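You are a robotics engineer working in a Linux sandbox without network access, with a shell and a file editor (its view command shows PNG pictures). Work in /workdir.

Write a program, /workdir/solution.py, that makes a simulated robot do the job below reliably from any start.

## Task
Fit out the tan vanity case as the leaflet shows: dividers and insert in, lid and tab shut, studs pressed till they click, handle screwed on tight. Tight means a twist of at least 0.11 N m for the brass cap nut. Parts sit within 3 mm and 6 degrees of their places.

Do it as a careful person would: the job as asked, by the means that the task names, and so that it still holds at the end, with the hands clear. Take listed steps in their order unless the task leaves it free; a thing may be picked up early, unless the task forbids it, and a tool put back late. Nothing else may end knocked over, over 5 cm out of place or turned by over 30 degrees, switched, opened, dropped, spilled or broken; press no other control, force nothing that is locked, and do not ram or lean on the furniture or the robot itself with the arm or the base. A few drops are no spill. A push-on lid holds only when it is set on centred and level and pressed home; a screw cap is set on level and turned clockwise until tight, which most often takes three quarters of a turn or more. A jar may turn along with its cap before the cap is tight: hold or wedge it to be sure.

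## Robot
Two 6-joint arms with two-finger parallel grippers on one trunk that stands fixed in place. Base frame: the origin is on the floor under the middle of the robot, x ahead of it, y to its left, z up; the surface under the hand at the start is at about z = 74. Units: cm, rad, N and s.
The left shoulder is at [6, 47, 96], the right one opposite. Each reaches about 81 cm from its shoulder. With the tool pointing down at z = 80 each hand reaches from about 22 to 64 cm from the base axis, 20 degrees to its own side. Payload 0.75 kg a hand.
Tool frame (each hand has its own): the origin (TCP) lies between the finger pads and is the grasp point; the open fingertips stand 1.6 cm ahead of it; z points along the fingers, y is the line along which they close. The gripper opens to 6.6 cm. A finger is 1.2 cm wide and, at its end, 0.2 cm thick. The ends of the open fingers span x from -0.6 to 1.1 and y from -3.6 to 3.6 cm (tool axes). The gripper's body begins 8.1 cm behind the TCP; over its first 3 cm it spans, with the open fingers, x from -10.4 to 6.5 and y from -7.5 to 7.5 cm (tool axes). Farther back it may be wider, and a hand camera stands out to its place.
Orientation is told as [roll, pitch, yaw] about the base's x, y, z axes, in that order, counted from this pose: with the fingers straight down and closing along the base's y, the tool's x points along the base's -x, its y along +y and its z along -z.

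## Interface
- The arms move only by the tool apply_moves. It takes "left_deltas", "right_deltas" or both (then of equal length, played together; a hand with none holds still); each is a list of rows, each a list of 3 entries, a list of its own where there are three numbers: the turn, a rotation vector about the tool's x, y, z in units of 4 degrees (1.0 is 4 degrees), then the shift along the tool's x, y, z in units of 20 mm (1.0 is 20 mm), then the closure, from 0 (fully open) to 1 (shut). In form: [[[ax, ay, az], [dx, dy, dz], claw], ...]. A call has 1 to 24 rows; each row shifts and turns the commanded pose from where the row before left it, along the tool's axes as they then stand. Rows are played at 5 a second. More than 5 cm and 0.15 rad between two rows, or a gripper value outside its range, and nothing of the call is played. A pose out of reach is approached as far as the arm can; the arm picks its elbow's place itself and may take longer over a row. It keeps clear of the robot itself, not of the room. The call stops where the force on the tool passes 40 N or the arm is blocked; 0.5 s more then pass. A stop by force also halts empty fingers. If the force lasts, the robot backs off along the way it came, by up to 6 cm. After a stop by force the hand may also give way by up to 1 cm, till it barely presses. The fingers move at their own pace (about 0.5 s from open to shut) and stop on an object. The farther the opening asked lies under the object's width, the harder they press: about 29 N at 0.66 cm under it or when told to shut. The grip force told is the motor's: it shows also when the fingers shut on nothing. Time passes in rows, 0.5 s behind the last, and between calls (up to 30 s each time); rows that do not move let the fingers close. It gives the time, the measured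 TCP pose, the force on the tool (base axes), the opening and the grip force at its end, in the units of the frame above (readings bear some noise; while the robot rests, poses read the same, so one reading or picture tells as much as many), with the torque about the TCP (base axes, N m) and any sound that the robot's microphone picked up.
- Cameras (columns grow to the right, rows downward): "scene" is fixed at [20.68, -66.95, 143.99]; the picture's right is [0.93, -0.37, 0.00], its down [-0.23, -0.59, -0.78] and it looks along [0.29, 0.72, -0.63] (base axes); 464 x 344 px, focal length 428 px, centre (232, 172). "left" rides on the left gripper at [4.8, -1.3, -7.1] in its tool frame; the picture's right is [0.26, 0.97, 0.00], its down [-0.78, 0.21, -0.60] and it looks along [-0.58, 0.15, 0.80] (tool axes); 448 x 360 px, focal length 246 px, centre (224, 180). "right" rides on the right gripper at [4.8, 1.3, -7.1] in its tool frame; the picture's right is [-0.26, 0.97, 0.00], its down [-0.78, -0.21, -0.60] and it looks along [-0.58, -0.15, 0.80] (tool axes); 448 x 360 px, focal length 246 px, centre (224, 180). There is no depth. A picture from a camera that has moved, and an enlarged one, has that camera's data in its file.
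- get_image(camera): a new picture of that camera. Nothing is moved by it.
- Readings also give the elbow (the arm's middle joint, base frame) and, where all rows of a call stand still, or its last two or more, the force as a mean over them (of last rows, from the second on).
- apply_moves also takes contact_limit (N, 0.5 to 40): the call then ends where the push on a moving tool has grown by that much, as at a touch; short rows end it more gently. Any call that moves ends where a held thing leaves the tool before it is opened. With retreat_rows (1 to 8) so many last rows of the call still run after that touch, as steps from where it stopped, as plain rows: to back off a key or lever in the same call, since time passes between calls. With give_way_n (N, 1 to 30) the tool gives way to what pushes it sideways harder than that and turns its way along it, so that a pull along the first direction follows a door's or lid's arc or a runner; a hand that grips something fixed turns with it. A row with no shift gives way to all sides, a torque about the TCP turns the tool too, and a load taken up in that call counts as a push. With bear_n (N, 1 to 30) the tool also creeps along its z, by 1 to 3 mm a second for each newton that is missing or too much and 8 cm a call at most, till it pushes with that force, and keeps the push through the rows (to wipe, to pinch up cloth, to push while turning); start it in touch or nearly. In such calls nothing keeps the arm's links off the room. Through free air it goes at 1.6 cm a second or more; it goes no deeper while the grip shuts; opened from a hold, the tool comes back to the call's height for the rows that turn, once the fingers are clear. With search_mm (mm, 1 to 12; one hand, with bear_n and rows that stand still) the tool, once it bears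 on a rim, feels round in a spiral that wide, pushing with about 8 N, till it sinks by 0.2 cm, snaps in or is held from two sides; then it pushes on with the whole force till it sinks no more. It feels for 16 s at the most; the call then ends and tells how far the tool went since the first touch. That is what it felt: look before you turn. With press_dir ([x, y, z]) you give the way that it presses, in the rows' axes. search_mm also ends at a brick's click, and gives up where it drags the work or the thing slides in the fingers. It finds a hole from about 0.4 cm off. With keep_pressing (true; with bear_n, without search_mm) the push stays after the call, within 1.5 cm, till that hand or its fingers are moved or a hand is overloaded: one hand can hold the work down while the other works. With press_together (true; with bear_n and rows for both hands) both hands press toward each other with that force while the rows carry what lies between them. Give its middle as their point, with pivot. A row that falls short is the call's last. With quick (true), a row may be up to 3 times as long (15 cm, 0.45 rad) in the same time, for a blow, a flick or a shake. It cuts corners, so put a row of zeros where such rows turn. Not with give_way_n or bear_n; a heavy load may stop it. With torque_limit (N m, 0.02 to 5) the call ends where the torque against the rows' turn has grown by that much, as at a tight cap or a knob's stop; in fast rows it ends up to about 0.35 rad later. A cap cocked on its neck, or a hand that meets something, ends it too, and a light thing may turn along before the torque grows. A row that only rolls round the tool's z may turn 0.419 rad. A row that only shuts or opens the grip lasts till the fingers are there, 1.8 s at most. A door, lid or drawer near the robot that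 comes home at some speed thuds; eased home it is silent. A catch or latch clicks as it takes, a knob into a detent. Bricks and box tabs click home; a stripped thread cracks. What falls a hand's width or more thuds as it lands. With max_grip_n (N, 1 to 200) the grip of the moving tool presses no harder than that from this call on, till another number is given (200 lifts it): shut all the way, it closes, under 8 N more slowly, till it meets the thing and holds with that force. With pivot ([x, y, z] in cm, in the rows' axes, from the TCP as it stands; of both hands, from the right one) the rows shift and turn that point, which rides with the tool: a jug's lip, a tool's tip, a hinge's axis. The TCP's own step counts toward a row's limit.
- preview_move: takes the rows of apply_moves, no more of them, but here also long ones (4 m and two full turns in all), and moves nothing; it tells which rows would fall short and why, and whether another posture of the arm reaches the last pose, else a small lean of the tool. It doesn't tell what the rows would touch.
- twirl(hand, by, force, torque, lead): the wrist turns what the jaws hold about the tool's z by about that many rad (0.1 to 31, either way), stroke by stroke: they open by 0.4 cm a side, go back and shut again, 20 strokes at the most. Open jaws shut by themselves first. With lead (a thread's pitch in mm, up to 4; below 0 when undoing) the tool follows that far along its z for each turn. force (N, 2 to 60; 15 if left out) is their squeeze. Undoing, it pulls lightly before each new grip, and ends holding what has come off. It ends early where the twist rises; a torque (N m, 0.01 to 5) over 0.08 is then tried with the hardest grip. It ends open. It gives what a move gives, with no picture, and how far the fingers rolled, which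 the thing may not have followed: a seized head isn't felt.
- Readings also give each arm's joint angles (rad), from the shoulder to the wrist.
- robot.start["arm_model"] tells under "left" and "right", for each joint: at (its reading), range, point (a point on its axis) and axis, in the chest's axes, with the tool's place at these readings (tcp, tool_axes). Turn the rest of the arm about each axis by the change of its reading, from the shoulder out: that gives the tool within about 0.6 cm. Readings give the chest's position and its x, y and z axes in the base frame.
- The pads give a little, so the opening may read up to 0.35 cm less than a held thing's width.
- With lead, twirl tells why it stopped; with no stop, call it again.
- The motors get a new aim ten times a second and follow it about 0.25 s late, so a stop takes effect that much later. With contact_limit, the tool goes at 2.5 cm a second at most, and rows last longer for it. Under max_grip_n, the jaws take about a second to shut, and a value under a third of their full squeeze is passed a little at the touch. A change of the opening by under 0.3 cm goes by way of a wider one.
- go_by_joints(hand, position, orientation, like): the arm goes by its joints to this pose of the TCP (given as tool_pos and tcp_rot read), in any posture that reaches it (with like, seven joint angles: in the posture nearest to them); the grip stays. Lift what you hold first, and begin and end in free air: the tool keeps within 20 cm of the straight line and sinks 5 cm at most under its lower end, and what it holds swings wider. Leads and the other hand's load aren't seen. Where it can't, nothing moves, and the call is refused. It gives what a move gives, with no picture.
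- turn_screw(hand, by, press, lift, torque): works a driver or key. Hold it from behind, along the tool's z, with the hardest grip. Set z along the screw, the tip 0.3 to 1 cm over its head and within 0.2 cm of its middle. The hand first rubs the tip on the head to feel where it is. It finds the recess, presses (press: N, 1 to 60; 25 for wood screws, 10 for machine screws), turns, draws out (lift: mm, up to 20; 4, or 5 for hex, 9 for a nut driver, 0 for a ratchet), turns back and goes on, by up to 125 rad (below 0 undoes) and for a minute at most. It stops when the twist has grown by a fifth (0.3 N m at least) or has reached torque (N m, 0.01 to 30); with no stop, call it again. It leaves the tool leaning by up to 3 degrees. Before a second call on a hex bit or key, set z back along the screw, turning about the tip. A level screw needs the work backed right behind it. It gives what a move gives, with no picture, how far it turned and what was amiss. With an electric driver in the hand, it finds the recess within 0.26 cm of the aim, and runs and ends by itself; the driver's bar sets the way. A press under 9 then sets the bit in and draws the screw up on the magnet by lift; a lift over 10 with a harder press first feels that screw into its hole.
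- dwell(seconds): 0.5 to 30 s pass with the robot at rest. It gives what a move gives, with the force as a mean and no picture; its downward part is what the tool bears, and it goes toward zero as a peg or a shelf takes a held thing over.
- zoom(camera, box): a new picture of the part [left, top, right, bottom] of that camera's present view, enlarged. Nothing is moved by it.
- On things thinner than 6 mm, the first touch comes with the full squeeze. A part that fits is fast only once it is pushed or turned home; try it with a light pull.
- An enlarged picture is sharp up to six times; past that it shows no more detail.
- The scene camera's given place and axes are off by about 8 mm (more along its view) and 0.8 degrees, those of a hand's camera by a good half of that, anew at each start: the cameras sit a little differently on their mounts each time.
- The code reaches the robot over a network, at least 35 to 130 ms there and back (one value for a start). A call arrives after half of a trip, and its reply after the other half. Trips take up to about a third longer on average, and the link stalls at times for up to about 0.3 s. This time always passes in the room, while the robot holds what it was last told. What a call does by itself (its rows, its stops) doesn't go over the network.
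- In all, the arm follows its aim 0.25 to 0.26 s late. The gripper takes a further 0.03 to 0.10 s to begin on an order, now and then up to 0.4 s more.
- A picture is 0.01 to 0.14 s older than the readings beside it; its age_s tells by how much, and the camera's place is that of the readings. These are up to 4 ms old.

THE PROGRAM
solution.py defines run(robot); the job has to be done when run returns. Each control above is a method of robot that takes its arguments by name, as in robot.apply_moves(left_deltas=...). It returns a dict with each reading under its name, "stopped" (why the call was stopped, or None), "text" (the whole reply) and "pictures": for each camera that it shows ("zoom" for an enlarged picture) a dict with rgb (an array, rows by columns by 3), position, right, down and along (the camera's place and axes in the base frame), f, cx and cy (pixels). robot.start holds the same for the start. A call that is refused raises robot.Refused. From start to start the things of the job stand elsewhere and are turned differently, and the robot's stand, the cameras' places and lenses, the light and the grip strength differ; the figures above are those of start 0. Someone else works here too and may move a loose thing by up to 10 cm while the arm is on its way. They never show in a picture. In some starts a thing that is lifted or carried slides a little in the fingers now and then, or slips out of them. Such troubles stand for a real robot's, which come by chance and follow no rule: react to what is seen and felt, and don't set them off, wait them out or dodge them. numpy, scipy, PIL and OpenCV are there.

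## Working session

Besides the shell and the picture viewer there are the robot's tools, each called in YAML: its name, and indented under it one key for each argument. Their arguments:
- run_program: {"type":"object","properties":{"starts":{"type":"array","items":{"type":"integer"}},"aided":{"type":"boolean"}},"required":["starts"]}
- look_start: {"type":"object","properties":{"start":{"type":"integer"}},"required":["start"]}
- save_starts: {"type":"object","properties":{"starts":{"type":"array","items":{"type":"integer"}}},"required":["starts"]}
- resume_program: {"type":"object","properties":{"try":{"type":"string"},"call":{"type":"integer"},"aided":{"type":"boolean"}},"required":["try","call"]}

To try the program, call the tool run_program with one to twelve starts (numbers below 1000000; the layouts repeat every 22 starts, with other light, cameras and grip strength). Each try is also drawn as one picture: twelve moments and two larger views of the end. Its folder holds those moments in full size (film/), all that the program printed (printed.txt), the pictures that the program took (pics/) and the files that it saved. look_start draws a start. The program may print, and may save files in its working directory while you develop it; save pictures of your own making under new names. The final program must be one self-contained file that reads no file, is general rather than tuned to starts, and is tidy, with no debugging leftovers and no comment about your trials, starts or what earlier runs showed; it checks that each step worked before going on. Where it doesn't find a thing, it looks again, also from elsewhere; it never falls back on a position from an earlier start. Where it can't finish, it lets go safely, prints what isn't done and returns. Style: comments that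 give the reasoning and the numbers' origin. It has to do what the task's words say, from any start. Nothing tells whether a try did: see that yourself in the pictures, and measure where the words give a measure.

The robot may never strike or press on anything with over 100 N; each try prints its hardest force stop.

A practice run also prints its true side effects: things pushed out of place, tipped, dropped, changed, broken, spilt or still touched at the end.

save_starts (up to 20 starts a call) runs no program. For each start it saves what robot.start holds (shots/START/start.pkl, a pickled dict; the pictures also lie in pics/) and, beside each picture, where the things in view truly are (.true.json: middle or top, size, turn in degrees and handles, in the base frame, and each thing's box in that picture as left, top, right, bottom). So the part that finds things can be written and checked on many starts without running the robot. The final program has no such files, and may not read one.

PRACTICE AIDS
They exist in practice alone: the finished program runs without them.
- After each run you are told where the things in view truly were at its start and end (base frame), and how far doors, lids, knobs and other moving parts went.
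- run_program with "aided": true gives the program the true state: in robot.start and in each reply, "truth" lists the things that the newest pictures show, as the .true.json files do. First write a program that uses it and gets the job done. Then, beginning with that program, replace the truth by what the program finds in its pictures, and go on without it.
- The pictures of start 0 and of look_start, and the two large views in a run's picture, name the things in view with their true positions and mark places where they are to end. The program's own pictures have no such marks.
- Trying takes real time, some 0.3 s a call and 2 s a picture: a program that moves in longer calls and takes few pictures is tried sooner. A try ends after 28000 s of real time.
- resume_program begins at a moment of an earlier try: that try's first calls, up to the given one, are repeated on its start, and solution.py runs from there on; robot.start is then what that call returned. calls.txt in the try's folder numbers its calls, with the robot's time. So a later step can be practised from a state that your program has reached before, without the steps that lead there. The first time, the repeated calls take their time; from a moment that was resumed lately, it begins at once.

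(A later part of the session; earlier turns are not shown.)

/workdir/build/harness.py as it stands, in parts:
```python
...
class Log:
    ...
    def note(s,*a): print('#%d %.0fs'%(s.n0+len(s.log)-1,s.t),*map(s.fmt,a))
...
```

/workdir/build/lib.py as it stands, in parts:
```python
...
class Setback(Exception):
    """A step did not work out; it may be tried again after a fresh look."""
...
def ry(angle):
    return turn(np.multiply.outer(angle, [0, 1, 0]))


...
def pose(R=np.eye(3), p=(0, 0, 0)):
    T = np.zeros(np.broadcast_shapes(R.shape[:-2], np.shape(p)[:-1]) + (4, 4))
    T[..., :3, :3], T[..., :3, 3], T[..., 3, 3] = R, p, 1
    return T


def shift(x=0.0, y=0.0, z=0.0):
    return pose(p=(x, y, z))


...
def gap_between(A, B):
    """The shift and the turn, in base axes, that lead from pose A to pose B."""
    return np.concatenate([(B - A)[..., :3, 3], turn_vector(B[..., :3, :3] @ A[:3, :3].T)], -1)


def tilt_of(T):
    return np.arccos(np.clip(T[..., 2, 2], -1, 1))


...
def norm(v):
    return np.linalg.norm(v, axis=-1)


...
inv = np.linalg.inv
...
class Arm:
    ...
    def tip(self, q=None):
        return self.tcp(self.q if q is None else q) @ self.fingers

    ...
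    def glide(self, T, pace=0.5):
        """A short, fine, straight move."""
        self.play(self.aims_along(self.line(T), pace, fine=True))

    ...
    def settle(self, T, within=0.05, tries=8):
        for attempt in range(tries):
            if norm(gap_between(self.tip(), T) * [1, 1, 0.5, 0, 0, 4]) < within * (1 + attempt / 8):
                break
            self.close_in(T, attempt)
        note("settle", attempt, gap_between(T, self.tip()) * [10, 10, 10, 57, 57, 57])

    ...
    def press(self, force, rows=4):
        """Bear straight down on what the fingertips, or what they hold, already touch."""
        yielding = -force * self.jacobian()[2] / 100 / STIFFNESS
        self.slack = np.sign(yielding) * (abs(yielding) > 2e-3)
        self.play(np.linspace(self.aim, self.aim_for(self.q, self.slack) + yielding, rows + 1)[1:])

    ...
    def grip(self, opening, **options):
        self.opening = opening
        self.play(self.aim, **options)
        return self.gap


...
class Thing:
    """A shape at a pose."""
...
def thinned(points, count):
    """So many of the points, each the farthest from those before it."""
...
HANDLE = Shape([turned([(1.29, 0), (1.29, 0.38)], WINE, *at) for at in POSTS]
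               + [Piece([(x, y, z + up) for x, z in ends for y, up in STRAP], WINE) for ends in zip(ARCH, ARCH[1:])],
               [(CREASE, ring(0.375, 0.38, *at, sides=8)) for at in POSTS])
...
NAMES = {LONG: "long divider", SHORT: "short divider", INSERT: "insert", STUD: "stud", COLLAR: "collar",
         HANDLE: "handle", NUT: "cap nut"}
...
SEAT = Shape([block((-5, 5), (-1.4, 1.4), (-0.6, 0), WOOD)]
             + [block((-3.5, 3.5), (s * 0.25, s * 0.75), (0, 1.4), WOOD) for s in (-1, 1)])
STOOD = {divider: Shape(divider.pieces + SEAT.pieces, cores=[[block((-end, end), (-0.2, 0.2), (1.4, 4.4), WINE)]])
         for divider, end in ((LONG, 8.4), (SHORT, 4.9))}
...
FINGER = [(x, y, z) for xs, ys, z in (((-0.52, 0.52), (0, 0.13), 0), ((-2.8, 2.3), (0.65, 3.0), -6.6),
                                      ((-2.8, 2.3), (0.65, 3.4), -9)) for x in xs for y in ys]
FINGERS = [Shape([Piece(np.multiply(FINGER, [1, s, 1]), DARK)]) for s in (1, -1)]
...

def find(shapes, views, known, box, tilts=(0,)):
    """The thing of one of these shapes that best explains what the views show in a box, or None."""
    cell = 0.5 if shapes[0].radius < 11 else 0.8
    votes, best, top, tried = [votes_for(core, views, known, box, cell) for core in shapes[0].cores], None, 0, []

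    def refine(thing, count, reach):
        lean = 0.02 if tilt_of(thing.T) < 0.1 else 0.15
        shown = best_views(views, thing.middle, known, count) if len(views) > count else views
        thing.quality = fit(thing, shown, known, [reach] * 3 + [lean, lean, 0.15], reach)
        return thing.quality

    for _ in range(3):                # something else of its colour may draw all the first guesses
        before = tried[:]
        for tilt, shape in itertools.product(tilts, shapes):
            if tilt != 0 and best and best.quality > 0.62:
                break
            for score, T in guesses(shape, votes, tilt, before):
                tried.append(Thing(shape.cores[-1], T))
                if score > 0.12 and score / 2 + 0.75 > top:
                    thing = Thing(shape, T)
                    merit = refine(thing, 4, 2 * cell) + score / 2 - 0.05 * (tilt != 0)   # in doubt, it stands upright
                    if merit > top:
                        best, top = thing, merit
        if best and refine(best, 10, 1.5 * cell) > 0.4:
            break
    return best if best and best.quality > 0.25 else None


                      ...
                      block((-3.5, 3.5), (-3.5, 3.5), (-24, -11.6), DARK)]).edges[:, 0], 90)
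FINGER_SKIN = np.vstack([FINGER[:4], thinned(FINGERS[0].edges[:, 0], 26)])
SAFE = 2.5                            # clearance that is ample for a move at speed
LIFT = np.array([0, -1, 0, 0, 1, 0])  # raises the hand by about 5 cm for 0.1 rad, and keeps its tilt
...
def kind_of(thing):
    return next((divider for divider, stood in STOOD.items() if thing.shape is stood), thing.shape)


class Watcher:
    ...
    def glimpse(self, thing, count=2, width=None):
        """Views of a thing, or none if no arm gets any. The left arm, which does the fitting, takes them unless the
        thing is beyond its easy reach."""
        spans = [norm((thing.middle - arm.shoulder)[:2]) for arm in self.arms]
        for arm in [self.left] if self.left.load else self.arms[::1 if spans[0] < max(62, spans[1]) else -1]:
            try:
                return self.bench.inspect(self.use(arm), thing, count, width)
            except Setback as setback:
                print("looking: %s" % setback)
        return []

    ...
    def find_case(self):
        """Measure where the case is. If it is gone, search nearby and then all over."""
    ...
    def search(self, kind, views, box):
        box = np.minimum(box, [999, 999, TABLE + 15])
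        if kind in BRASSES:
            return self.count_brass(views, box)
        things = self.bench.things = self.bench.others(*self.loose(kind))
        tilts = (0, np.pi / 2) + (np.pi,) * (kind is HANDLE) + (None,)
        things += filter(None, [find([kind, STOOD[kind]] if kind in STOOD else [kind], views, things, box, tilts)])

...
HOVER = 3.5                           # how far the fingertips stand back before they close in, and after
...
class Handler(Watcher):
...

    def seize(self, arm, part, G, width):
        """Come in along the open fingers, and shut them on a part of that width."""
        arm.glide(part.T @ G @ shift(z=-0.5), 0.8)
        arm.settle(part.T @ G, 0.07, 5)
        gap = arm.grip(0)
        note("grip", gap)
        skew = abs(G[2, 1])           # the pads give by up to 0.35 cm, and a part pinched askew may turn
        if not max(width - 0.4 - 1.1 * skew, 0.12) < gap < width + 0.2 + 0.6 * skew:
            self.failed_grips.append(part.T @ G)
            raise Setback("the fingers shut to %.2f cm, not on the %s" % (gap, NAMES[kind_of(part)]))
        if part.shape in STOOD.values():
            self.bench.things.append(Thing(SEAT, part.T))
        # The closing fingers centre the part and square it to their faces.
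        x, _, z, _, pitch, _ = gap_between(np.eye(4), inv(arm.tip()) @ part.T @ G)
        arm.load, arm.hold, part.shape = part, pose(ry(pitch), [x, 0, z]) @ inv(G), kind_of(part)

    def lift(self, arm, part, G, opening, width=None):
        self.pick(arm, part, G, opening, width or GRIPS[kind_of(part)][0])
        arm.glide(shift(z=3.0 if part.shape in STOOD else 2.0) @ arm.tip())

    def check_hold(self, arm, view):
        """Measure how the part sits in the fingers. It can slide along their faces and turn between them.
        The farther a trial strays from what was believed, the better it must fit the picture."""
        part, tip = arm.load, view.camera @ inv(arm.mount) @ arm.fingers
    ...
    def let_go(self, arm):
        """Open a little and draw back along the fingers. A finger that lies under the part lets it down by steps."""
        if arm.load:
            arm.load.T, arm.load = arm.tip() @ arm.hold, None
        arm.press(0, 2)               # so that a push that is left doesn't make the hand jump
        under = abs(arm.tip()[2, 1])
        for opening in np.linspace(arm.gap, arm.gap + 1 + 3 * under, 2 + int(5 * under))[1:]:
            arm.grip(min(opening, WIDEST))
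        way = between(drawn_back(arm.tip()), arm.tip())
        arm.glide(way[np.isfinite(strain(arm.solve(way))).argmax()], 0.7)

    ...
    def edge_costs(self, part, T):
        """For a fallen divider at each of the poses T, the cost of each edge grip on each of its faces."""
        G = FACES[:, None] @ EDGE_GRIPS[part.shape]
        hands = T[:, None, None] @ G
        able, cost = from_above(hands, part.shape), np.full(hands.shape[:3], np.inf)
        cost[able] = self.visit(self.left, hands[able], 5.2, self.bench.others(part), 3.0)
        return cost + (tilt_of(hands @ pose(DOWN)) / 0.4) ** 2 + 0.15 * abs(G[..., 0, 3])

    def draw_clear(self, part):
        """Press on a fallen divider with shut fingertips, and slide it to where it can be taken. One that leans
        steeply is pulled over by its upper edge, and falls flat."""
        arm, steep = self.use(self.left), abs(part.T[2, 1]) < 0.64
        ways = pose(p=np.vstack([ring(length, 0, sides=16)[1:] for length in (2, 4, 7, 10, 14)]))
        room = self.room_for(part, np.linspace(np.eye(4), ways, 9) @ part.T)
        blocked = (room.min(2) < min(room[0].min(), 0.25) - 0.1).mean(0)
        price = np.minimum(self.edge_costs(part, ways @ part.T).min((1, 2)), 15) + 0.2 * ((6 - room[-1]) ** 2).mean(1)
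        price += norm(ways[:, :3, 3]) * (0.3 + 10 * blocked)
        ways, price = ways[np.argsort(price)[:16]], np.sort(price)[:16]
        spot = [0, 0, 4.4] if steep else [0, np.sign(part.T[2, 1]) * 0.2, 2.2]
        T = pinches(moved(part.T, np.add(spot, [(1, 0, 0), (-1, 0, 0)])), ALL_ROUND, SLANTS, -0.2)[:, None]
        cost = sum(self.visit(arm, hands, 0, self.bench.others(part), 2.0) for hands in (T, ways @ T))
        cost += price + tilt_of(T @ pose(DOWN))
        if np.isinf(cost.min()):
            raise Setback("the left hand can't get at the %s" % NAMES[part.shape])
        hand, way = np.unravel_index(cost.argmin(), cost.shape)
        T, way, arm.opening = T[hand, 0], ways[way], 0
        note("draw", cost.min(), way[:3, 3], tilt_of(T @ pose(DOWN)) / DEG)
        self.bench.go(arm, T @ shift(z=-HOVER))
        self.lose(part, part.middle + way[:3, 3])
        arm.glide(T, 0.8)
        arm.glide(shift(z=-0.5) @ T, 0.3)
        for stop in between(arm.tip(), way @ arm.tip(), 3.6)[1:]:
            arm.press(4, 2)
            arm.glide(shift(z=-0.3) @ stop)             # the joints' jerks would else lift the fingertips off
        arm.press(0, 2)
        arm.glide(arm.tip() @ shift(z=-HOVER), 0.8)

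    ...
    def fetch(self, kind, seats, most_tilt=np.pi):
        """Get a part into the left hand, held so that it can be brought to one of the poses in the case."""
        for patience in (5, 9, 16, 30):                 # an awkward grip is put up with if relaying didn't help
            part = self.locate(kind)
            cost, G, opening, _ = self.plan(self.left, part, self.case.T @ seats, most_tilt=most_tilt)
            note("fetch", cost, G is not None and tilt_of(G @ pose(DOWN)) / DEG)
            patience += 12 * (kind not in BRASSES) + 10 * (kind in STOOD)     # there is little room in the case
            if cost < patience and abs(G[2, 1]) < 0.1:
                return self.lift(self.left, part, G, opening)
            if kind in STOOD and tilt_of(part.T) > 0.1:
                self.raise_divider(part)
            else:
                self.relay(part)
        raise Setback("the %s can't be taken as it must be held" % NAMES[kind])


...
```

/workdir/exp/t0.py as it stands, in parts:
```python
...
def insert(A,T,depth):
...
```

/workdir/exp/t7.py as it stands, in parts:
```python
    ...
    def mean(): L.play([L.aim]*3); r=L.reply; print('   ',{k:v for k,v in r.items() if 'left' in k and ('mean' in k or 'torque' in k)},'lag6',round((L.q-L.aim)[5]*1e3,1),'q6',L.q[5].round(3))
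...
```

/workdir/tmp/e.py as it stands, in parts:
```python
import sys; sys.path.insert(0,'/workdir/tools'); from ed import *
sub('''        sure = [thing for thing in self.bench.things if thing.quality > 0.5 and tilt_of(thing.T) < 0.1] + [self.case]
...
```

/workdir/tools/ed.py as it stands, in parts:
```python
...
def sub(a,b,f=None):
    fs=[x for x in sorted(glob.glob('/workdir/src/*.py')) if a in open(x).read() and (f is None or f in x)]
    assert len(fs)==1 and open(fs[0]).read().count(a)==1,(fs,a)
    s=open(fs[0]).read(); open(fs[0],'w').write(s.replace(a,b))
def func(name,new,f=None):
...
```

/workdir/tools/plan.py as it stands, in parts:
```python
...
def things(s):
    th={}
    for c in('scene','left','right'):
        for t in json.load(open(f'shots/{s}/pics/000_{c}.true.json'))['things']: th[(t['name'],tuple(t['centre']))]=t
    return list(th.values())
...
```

```bash
cd /workdir; cat src/75_case.py
```

```text
# ---------------------------------------------------------------- the case itself

# The open case is pinched by a wall, above the ribs of the grooves, or else by the edge of its lid.
CASE_GRIPS = [(0.5, pinches([(x, -5.22, 6.3) for x in (0, -2, 2, -5, 5)], (0, 180), SLANTS, 1.0)),
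              (0.5, pinches([(x, y, 6.3) for x in (-8.7, 8.7) for y in (0.5, -1, -3)], (90, 270), SLANTS, 1.0)),
              (1.4, hinged(HINGE, LID_OPEN) @ pose(rx(np.pi / 2), [0, -4.7, 8.5])
               @ pinches([(-3.2, 0, 0), (3.2, 0, 0)], (0, 180), SLANTS[:5], 1.0))]
BALANCE = np.array([0, 2.5, 7])       # the open case's centre of mass, reckoned from its shape
CARRY = 5.5                           # the case is carried this high, so that its sagging end clears the small parts
# The case weighs about 6 N. The shoulder's motor stalls with it where the wrist's reach and 0.4 of the case's
# add up to 75 cm.
MOST_BURDEN = 72
CASE_SKIN = np.vstack([OPEN.skin, CASE_FLOOR])
TAB_GRIP = np.array([0, -5.74, 6.7])  # the middle of the tab's straight sides
LID_LEANS = [(-10, 35), (10, 45), (-25, 15), (10, 25), (0, 10), (-30, -10)]


def lid_arcs(lid=LID_OPEN, tab=TAB_OPEN):
    """Ways, in the case's frame, for fingertips that hold the tab by its sides and lead the lid shut.
    The tab turns between them, so the hand's own lean at the start and at the end is free."""
    share = np.linspace(0, 1, 13)
    places = [moved(hinged(HINGE, lid * (1 - s)) @ hinged(TAB_HINGE, min(tab + s * lid, 100 * DEG)), [TAB_GRIP])[0]
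              for s in share]                               # the tab's hinge stops at 100 degrees
    return np.array([pose(rx((first + (last - first) * share) * DEG) @ rz(heading * DEG) @ DOWN, places)
                     for heading in (90, 270) for first, last in LID_LEANS])


def tab_sweeps():
    """Ways for shut fingertips that fold the tab down and push it onto its stud. They lean away from the
    case by more than they taper, so that only their ends touch."""
    places = [(0, y, z) for y, z in ((-8.4, 11.5), (-8.3, 9), (-8.0, 7.6), (-7.5, 6.3), (-7.0, 5.6), (-5.9, 5.6))]
    return np.array([pose(rx(lean * DEG) @ ry(side * DEG) @ rz(heading * DEG) @ DOWN, places)
                     for heading, lean in ((0, 29), (90, 29), (180, 29), (270, 29)) for side in (0, -20, 20)])


TAB_SWEEPS = tab_sweeps()
# All that the left hand must do at the case. Each task is a choice of ways, each way a run of poses.
PLUMB = pose(rz(np.array([0, 90, 180, 270]) * DEG) @ DOWN)[:, None]
TASKS = ([np.hstack([ways[:, :1] @ shift(z=-HOVER), ways]) for ways in (lid_arcs()[:, ::4], TAB_SWEEPS[:, ::5])]
         + [pose(rx(5 * DEG), [(0, 0, 5), (0, 0, 14)]) @ PLUMB[::2], pose(p=[(0, 0, 4), (0, 0, 14)]) @ PLUMB[3:]]
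         + [pose(p=[(*at, 13)]) @ PLUMB[::2] for at in HOLES + POSTS + POSTS])


class CaseHandler(Handler):
    """Moves the case within reach and shuts it."""

    def awkwardness(self, T, margin=0.8):
        """How hard the job would be with the case at each of the poses T. It may end up a margin farther away
        than meant, and turned by 4 degrees for each cm of that."""
        cost, far = np.zeros(len(T)), pose(p=margin * unit((T[:, :3, 3] - self.left.shoulder) * [1, 1, 0])) @ T
        for task, swing in itertools.product(TASKS[::-1], pose(rz(margin * np.array([-4, 4]) * DEG))):
            able = cost < 30
            if able.any():
                cost[able] += strain(self.left.solve(far[able, None, None] @ swing @ task)).max(2).min(1) / 4
        # The hand's body needs room round the case, and more in front of the tab.
        halo = moved(T, [*ring(1, 20, sides=12) * [15, 12, 1], (0, -14, 10), (0, -18, 16)])
        return cost + ((3 - self.bench.distance(halo, [])) ** 2).sum(1) / 4

    def hemming(self, T):
        """How much the clutter round the case would add to that."""
        cost = 0
        for task in TASKS:
            hands = T[:, None, None] @ task
            free, hemmed = strain(self.left.solve(hands)), self.bench.effort(self.left, hands, 3.0, [])
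            cost += np.subtract(*[np.minimum(costs.max(2).min(1), 60) for costs in (hemmed, free)]) / 2
        return cost

    def barring(self, part, T):
        """How much harder a loose part would be to take with the case at each of the poses T."""
        arms = [self.left] if kind_of(part) in STOOD else self.arms
        choices = [(cost + 1.5 * (arm is self.right), moved(part.T @ G @ [np.eye(4), shift(z=-HOVER)], hand_skin(gap)))
                   for arm in arms for cost, G, gap in zip(*self.grips(arm, part, self.bench.others(part, self.case)))]
        if not choices:
            return np.zeros(len(T))
        costs, hands = map(np.array, zip(*sorted(choices, key=lambda choice: choice[0])[:80]))
        bulk = OPEN_BULK if kind_of(part) in (LONG, SHORT, INSERT) else BULK
        free = [Thing(bulk, place).distance(hands, 1.5).min((1, 2)) > 1.4 for place in T]
        return np.where(free, costs - costs.min(), 24).min(1)

    def case_move(self, worth):
        """The best place for the case, the grip, its width, the way and the parts that lie in it. None if that would
        make the job easier by less than worth."""
        arm, case, bench = self.left, self.case, self.bench
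        x, y, heading = np.mgrid[26:58:2.0, 2:44:2.0, 0:360:12].reshape(3, -1)
        T = pose(rz(heading * DEG), np.c_[x, y, np.full(len(x), case.T[2, 3])])
        T = T[abs(norm(T[:, :2, 3] - arm.shoulder[:2]) - 42) < 11]
        T = np.vstack([[case.T], T[bench.bareness(moved(T, BODY.skin)).min(1) > 1]])
        cost, crowding = self.awkwardness(T) + 0.03 * norm((T - case.T)[:, :3, 3]), {}
        price = {part: 2.5 + 3.5 * (part.shape is INSERT) + 8 * part.troubles
                 for part in self.loose(HANDLE, INSERT, *BRASSES)}
        for thing in bench.others(case, *self.fitted):
            room = np.r_[4, thing.distance(moved(T[1:], CASE_SKIN), 4.0).min(1)]
            crowding[thing] = room < (1.8 if thing.shape in BRASSES else 1.2)
            cost += np.where(crowding[thing], price.get(thing, np.inf), 0.15 * (4 - room) ** 2)
        places = np.r_[0, 1 + np.argsort(cost[1:])[:500]]
        cost = cost[places] + self.hemming(T[places])
        for part in self.loose(*GRIPS):                 # one that the case would bar is better moved beforehand
            bar = self.barring(part, T[places]) * ~crowding[part][places] / 2
            moving = price.get(part, np.inf) + bar[0]
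            crowding[part][places] |= bar > moving
            cost += np.minimum(bar, moving)
        widths = np.concatenate([np.full(len(G), width) for width, G in CASE_GRIPS])
        G = np.vstack([G for _, G in CASE_GRIPS])
        # The case would swing about the line between the fingers, the more the farther its mass is beside it.
        swing = np.cross(BALANCE - G[:, :3, 3], G[:, :3, 1])[:, 2]
        own = (swing / 2.5) ** 2 + 2 * (widths > 1) + (tilt_of(G @ pose(DOWN)) / 0.6) ** 2
        own += self.visit(arm, case.T @ G, 3.2, bench.things, 0) + np.maximum(self.burden(case.T, G) - MOST_BURDEN, 0) / 3
        G, widths, own = G[np.isfinite(own)], widths[np.isfinite(own)], own[np.isfinite(own)]
        if not len(G):
            return None
        total = cost[:, None] + own / 2 + strain(arm.solve(T[places, None] @ G))
        total[~(self.burden(shift(z=CARRY) @ T[places, None], G) < MOST_BURDEN)] = np.inf
        lowest, best = cost[0] - worth, None
        for k, g in zip(*np.unravel_index(np.argsort(total, axis=None)[:250], total.shape)):
            if total[k, g] + 0.5 >= lowest:
                break
            way, crossed = self.case_way(T[places[k]], G[g])
            blockers = [part for part in price if crowding[part][places[k]]]
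            crossed = [part for part in crossed if part not in blockers]
            if way is not None and total[k, g] + sum(map(price.get, crossed)) < lowest:
                lowest = total[k, g] + sum(map(price.get, crossed))
                best = T[places[k]], G[g], widths[g], way, blockers + crossed
        note("case move", cost[0], lowest, best and Thing(OPEN, best[0]), best and best[1][:3, 3], *(best[4] if best else []))
        return best

    def burden(self, T, G):
        """A measure of the load on the shoulder with the case at the poses T, held at G."""
        lever = norm((moved(T, [BALANCE])[..., 0, :] - self.left.shoulder)[..., :2])
        return self.left.reach(np.nan_to_num(self.left.solve(T @ G), nan=0.8)) + 0.4 * lever

    def case_way(self, goal, G):
        """Poses that take the case to a goal, or None, and the loose parts that lie in that way. The case is
        drawn nearer till the arm can lift it, and then carried level, just over the small parts."""
        arm, movable = self.left, self.loose(HANDLE, INSERT, *BRASSES)
        inward, share = unit((arm.shoulder - self.case.middle) * [1, 1, 0]), np.linspace(0, 1, 25)
        # It hangs askew by up to 10 degrees, away from the grip.
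        sagging = CASE_SKIN - 0.18 * np.outer((CASE_SKIN - G[:3, 3]) @ unit((BALANCE - G[:3, 3]) * [1, 1, 0]), UP)
        best = None, []
        for veer in (0, 0.6, -0.6):
            drag = pose(p=np.outer(np.arange(16), rz(veer) @ inward)) @ self.case.T
            drag = drag[:1 + (self.burden(shift(z=CARRY) @ drag, G) > MOST_BURDEN).sum()]
            ends = shift(z=CARRY) @ np.array([drag[-1], goal])
            q, step = arm.solve(ends @ G), (ends[1] - ends[0])[:3, 3]
            if np.isnan(q).any() or veer and len(drag) == 1:
                continue
            # It turns the way round that the last joint allows.
            spin = yaw_of(inv(ends[0]) @ ends[1])
            spin += 2 * np.pi * np.round((np.diff(q[:, 5] - q[:, 0])[0] - spin) / (2 * np.pi))
            for bow, rise, late in itertools.product((0, 4, -4), (0, 3), (1, 2.5, 0.5)):
                bend = np.outer(np.sqrt(np.sin(np.pi * share)), bow * unit(np.cross(UP, step)) + rise * UP)
                T = pose(rz(spin * share ** late) @ ends[0, :3, :3], ends[0, :3, 3] + np.outer(share, step) + bend)
                if self.burden(T, G).max() > MOST_BURDEN + 1.5 or not abs(np.diff(arm.solve(T @ G), axis=0)).max() < 1:
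                    continue
                skin = np.vstack([moved(shift(z=0.7) @ drag[1:], CASE_SKIN), moved(T[2:], sagging)])
                if self.bench.distance(skin, self.bench.others(self.case, *self.fitted, *movable)).min() > 0.4:
                    crossed = [part for part in movable if part.distance(skin, 0.5).min() < 0.3]
                    if best[0] is None or len(crossed) < len(best[1]):
                        best = (drag, T), crossed
                    if not crossed:
                        return best
        return best

    def bring_case(self, worth):
        """Stand the case where the left hand can do all that follows with its fingers pointing down."""
        for _ in range(6):            # first clear its way, part by part
            self.seek_missed()
            move = self.case_move(worth)
            if move is None:
                return
            goal, G, width, (drag, carry), blockers = move
            if not blockers:
                return self.carry_case(G, width, drag, carry)
            part = self.confirm(blockers[0])
            if part:
                self.relay(part, [Thing(OPEN, T) for T in (drag[-1], *between(drag[-1], goal, 8))])
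        raise Setback("the case's way is not clear")

    def carry_case(self, G, width, drag, carry):
        """Take the case at the grip G and lead it through the poses of its way."""
        arm, planned = self.left, self.case.T
        self.find_case()
        if norm((self.case.T - planned)[:3, 3]) > 0.7:
            raise Setback("the case has moved")
        goal, (drag, carry) = shift(z=-CARRY) @ carry[-1], [arm.solve(T @ G) for T in (drag, carry)]
        self.pick(arm, self.case, G, width + 2.2, width)
        try:
            arm.play(arm.aims_along(np.vstack([drag[1:], carry[0]]), 0.6, fine=True))
            arm.glide(arm.tip(carry[0]))                # makes up for the sag under the load
            arm.play(arm.aims_along(carry, 0.9, fine=True))
            if not self.lower_case():                   # a small part must have been overlooked there
                self.missed[STUD] = goal[:3, 3]
                arm.play(arm.aims_along(carry[::-1], 0.9, fine=True))
        finally:
            self.release_case()
        self.find_case()
        if self.awkwardness(self.case.T[None], 0.2)[0] > self.awkwardness(goal[None])[0] + 4:
            raise Setback("the case did not get to its place")

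    def lower_case(self):
        """Set the held case down, and tell whether it got as far as the table."""
        arm = self.left
        T = arm.tip() @ arm.hold
        T = pose(rz(yaw_of(T)), [*T[:2, 3], self.case.T[2, 3]]) @ inv(arm.hold)
        for _ in range(3):            # as the table takes the load over, the arm springs up again
            if arm.tip()[2, 3] > T[2, 3] + 0.2:
                arm.glide(shift(z=-0.1) @ T, 0.4)
                note("down", arm.tip()[:3, 3] - T[:3, 3], arm.reply["left_force"])
        return arm.tip()[2, 3] < T[2, 3] + 0.4

    def release_case(self):
        self.lower_case()
        self.let_go(self.left)
        self.put_case(self.case.T)

    def easiest(self, ways, opening, things):
        """Of ways in the case's frame, the one that the left hand follows most easily, in the base frame."""
        T = self.case.T @ ways
        cost = self.bench.effort(self.left, T, opening, things).max(1) + 0.1 * np.arange(len(T)) / len(T)
        cost += strain(self.left.solve(T[:, 0] @ shift(z=-HOVER)))
        cost[abs(np.diff(self.left.solve(T), axis=1)).max((1, 2), initial=0) > 1] = np.inf
        if np.isinf(cost.min()):
            raise Setback("the left hand can't get at the case")
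        note("way", cost.argmin(), cost.min())
        return T[cost.argmin()]

    def read_case(self):
        """Look at the case and tell the angles at which its lid and tab stand."""
        before, base = self.case.shape, hinged(HINGE, LID_OPEN * (self.case.shape is OPEN))
        self.bench.things.append(Thing(OPEN_BULK, self.case.T))       # the hand keeps clear of a lid that may be up
        try:
            views = self.bench.inspect(self.use(self.left), Thing(TAB, self.case.T @ base @ hinged(TAB_HINGE, 1)), 2, 30)
        finally:
            self.bench.things.pop()
        if before is not OPEN:
            trials = [Thing(shape, self.case.T) for shape in (OPEN, TABLESS)]
            scores = [fit(trial, views, self.bench.others(self.case), [0.6, 0.6, *STILL[2:5], 0.08], 1.2) for trial in trials]
            note("read case", np.array(scores), trials[1])
            if max(scores) < SEEN:
                self.find_case()
                raise Setback("the case has moved")
            self.put_case(trials[np.argmax(scores)].T)

        def swung(shape, base, hinge, angles):
            trials = [Thing(shape, base @ hinged(hinge, angle * DEG)) for angle in angles]
            scores = [fit(trial, views, known, [0.1, 0.15, 0.15, 0.3 / shape.radius, 0.01, 0.01], 0.5) for trial in trials]
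            note("swung", np.array(scores))
            known.append(trials[np.argmax(scores)])
            return -turn_vector((inv(base) @ known[-1].T)[:3, :3])[0]

        known = [Thing(BODY, self.case.T)]
        lid = swung(BARE_LID, self.case.T, HINGE, (0, 102, 96, 90, 84, 78, 72, 66))
        tab = swung(TAB, self.case.T @ hinged(HINGE, lid), TAB_HINGE, range(0, 101, 14))
        note("angles", lid / DEG, tab / DEG)
        self.case.shape = OPEN if lid > 0.5 else AJAR if tab > 0.1 else SHUT
        return lid, tab

    def shut_lid(self, again):
        arm = self.use(self.left)
        if self.case.shape is OPEN:
            self.find_case()
            if again:
                self.bring_case(12)
        angles = self.read_case()
        if self.case.shape is not OPEN:
            return
        arc = self.easiest(lid_arcs(*angles), 4.6, self.bench.others(self.case, *self.fitted))
        arm.opening = 4.8
        self.bench.go(arm, arc[0] @ shift(z=-HOVER))
        arm.glide(arc[0], 0.8)
        arm.settle(arc[0], 0.12, 4)
        try:
            # A light grip lets the tab turn between the fingers.
            if not 2.4 < arm.grip(0, max_grip_n=5) < 3.2:
                raise Setback("the fingers missed the tab")
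            self.case.shape = AJAR
            arm.play(arm.aims_along(arm.solve(arc), 0.6, fine=True))
            note("lid", arm.gap, arm.tip()[:3, 3] - arc[-1, :3, 3])
            arm.glide(shift(z=-1.0) @ arc[-1], 0.3)
        finally:
            arm.grip(4.6, max_grip_n=200)
        arm.glide(arm.tip() @ shift(z=-HOVER), 0.8)
        self.read_case()
        if self.case.shape is OPEN:
            raise Setback("the lid is still open")

    def shut_tab(self, again):
        arm = self.use(self.left)
        if again:
            self.find_case()
        sweep = self.easiest(TAB_SWEEPS, 0, self.bench.others(self.case, *self.fitted) + [Thing(TABLESS, self.case.T)])
        arm.opening, arm.heard = 0, ""
        self.bench.go(arm, sweep[0])
        arm.play(arm.aims_along(arm.solve(sweep[:-1]), 0.5, fine=True))
        arm.settle(sweep[-2], 0.15, 3)
        for T in between(sweep[-2], sweep[-1], 0.25)[1:]:
            if "click" not in arm.heard:
                arm.nudge(T)
                note("tab", moved(inv(self.case.T), [arm.tip()[:3, 3]]))
        clicked = "click" in arm.heard
        arm.glide(sweep[-3] @ shift(z=-HOVER), 0.8)
        self.case.shape = SHUT
        self.read_case()
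        if not (clicked or again and self.case.shape is SHUT):
            raise Setback("the tab did not click")
        self.case.shape = SHUT
```

```bash
cd /workdir; cat > tmp/e1.py <<'EOF'
import sys; sys.path.insert(0,'/workdir/tools')
from ed import *
sub("            if kind in STOOD and tilt_of(part.T) > 0.1:\n","            if part.shape in STOOD and tilt_of(part.T) > 0.1:\n")
sub('''def find(shapes, views, known, box, tilts=(0,)):
    """The thing of one of these shapes that best explains what the views show in a box, or None."""''',
'''def find(shapes, views, known, box, tilts=()):
    """The thing of one of these shapes that best explains what the views show in a box, or None. The first shape
    may also lie tipped by one of the tilts."""''')
sub("        for tilt, shape in itertools.product(tilts, shapes):\n","        for tilt, shape in [(0, shape) for shape in shapes] + [(tilt, shapes[0]) for tilt in tilts]:\n")
sub("        tilts = (0, np.pi / 2) + (np.pi,) * (kind is HANDLE) + (None,)\n","        tilts = (np.pi / 2, np.pi, None) if kind is HANDLE else (np.pi / 2, None)\n")
sub("FINGER_SKIN = np.vstack([FINGER[:4], thinned(FINGERS[0].edges[:, 0], 26)])\n",
'''# On a finger's outer edges the points lie so close that a wall of the case can't pass between them.
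FINGER_SKIN = np.vstack([*np.linspace(FINGER[1:4:2], FINGER[5:8:2], 16), *np.linspace(FINGER[:4:2], FINGER[4:8:2], 5),
                         FINGER[8:]])
''')
func('seize','''
    def seize(self, arm, part, G, width):
        """Come in along the open fingers, and shut them on a part of that width."""
        T, name = part.T @ G, NAMES[kind_of(part)]
        arm.glide(T @ shift(z=-0.5), 0.8)
        note("near", (inv(T) @ arm.tip())[:3, 3])
        if (inv(T) @ arm.tip())[2, 3] < -1.4:           # friction holds them back by half a cm at the most
            self.failed_grips.append(T)
            arm.glide(T @ shift(z=-HOVER), 0.8)
            raise Setback("the fingers met something on the way to the %s" % name)
        arm.settle(T, 0.07, 5)
        gap = arm.grip(0)
        note("grip", gap)
        skew = abs(G[2, 1])           # the pads give by up to 0.35 cm, and a part pinched askew may turn
        if not max(width - 0.4 - 1.1 * skew, 0.12) < gap < width + 0.2 + 0.6 * skew:
            self.failed_grips.append(T)
            raise Setback("the fingers shut to %.2f cm, not on the %s" % (gap, name))
        if part.shape in STOOD.values():
            self.bench.things.append(Thing(SEAT, part.T))
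        # The closing fingers centre the part and square it to their faces.
        x, _, z, _, pitch, _ = gap_between(np.eye(4), inv(arm.tip()) @ T)
        arm.load, arm.hold, part.shape = part, pose(ry(pitch), [x, 0, z]) @ inv(G), kind_of(part)
''')
sub('''        blocked = (room.min(2) < min(room[0].min(), 0.25) - 0.1).mean(0)
        price = np.minimum(self.edge_costs(part, ways @ part.T).min((1, 2)), 15) + 0.2 * ((6 - room[-1]) ** 2).mean(1)
        price += norm(ways[:, :3, 3]) * (0.3 + 10 * blocked)
''','''        lengths = norm(ways[:, :3, 3])
        shove = lengths * (room.min(2) < min(room[0].min(), 0.25) - 0.1).mean(0)      # how far it pushes other things
        price = np.minimum(self.edge_costs(part, ways @ part.T).min((1, 2)), 15) + 0.2 * ((6 - room[-1]) ** 2).mean(1)
        price += np.where(shove < 2, 0.3 * lengths + 10 * shove, np.inf)
''')
sub('''        arm.press(0, 2)
        arm.glide(arm.tip() @ shift(z=-HOVER), 0.8)

    def raise_divider''','''        arm.press(0, 2)
        arm.glide(arm.tip() @ shift(z=-HOVER), 0.8)
        self.find_case()              # the divider may have pushed it

    def raise_divider''')
sub('''            except Setback as setback:
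                print("%s: %s" % (name, setback))
        return False''','''            except Exception as setback:                # also a sum that breaks down, as on a picture of nothing
                print("%s: %s" % (name, setback))
        return False''')
EOF
python tmp/e1.py; (time tools/fk 80 88 81 83) 2>&1 | tail; cd build; python - <<'EOF'
from lib import *
print(FINGER_SKIN.shape); print(FINGER_SKIN[:6].round(2), FINGER_SKIN[30:].round(2))
EOF
```

```text
047_start80 stan l3 divi 2 divi 2 inse 0 lid tab stud 0 stud 1 stud 2 stud inf r2 0 coll 1 coll 4 hand 0 cap  0 cap  inf l4 0 | 1016 s, cpu 24
047_start81 stan divi 2 divi 4 inse 1 lid tab stud 0 stud 1 stud inf r1 0 stud 0 coll 0 coll 3 hand 0 cap  0 cap  inf l7 0 | 944 s, cpu 18
047_start88 stan l1 divi 2 divi 2 inse 0 lid tab stud 2 stud inf r1 0 stud inf r2 0 stud inf r1 0 coll 1 coll inf r1 1 hand 1 cap  inf r1 0 cap  inf r2 0 | 1177 s, cpu 29
047_start83 stan divi 2 divi 2 inse 0 lid tab stud 0 stud 2 stud inf r1 0 stud inf r1 0 coll inf r1 1 coll inf r6 1 hand 0 cap  0 cap  inf r2 0 | 1074 s, cpu 19

real	0m48.179s
user	1m27.828s
sys	0m2.535s
(46, 3)
[[-0.52  0.13  0.  ]
 [ 0.52  0.13  0.  ]
 [-0.67  0.32 -0.44]
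 [ 0.64  0.32 -0.44]
 [-0.82  0.51 -0.88]
 [ 0.76  0.51 -0.88]] [[-2.8   3.   -6.6 ]
 [ 2.3   3.   -6.6 ]
 [-0.52  0.    0.  ]
 [ 0.52  0.    0.  ]
 [-1.09  0.16 -1.65]
 [ 0.96  0.16 -1.65]
 [-1.66  0.32 -3.3 ]
 [ 1.41  0.32 -3.3 ]
 [-2.23  0.49 -4.95]
 [ 1.86  0.49 -4.95]
 [-2.8   0.65 -6.6 ]
 [ 2.3   0.65 -6.6 ]
 [-2.8   0.65 -9.  ]
 [-2.8   3.4  -9.  ]
 [ 2.3   0.65 -9.  ]
 [ 2.3   3.4  -9.  ]]
```

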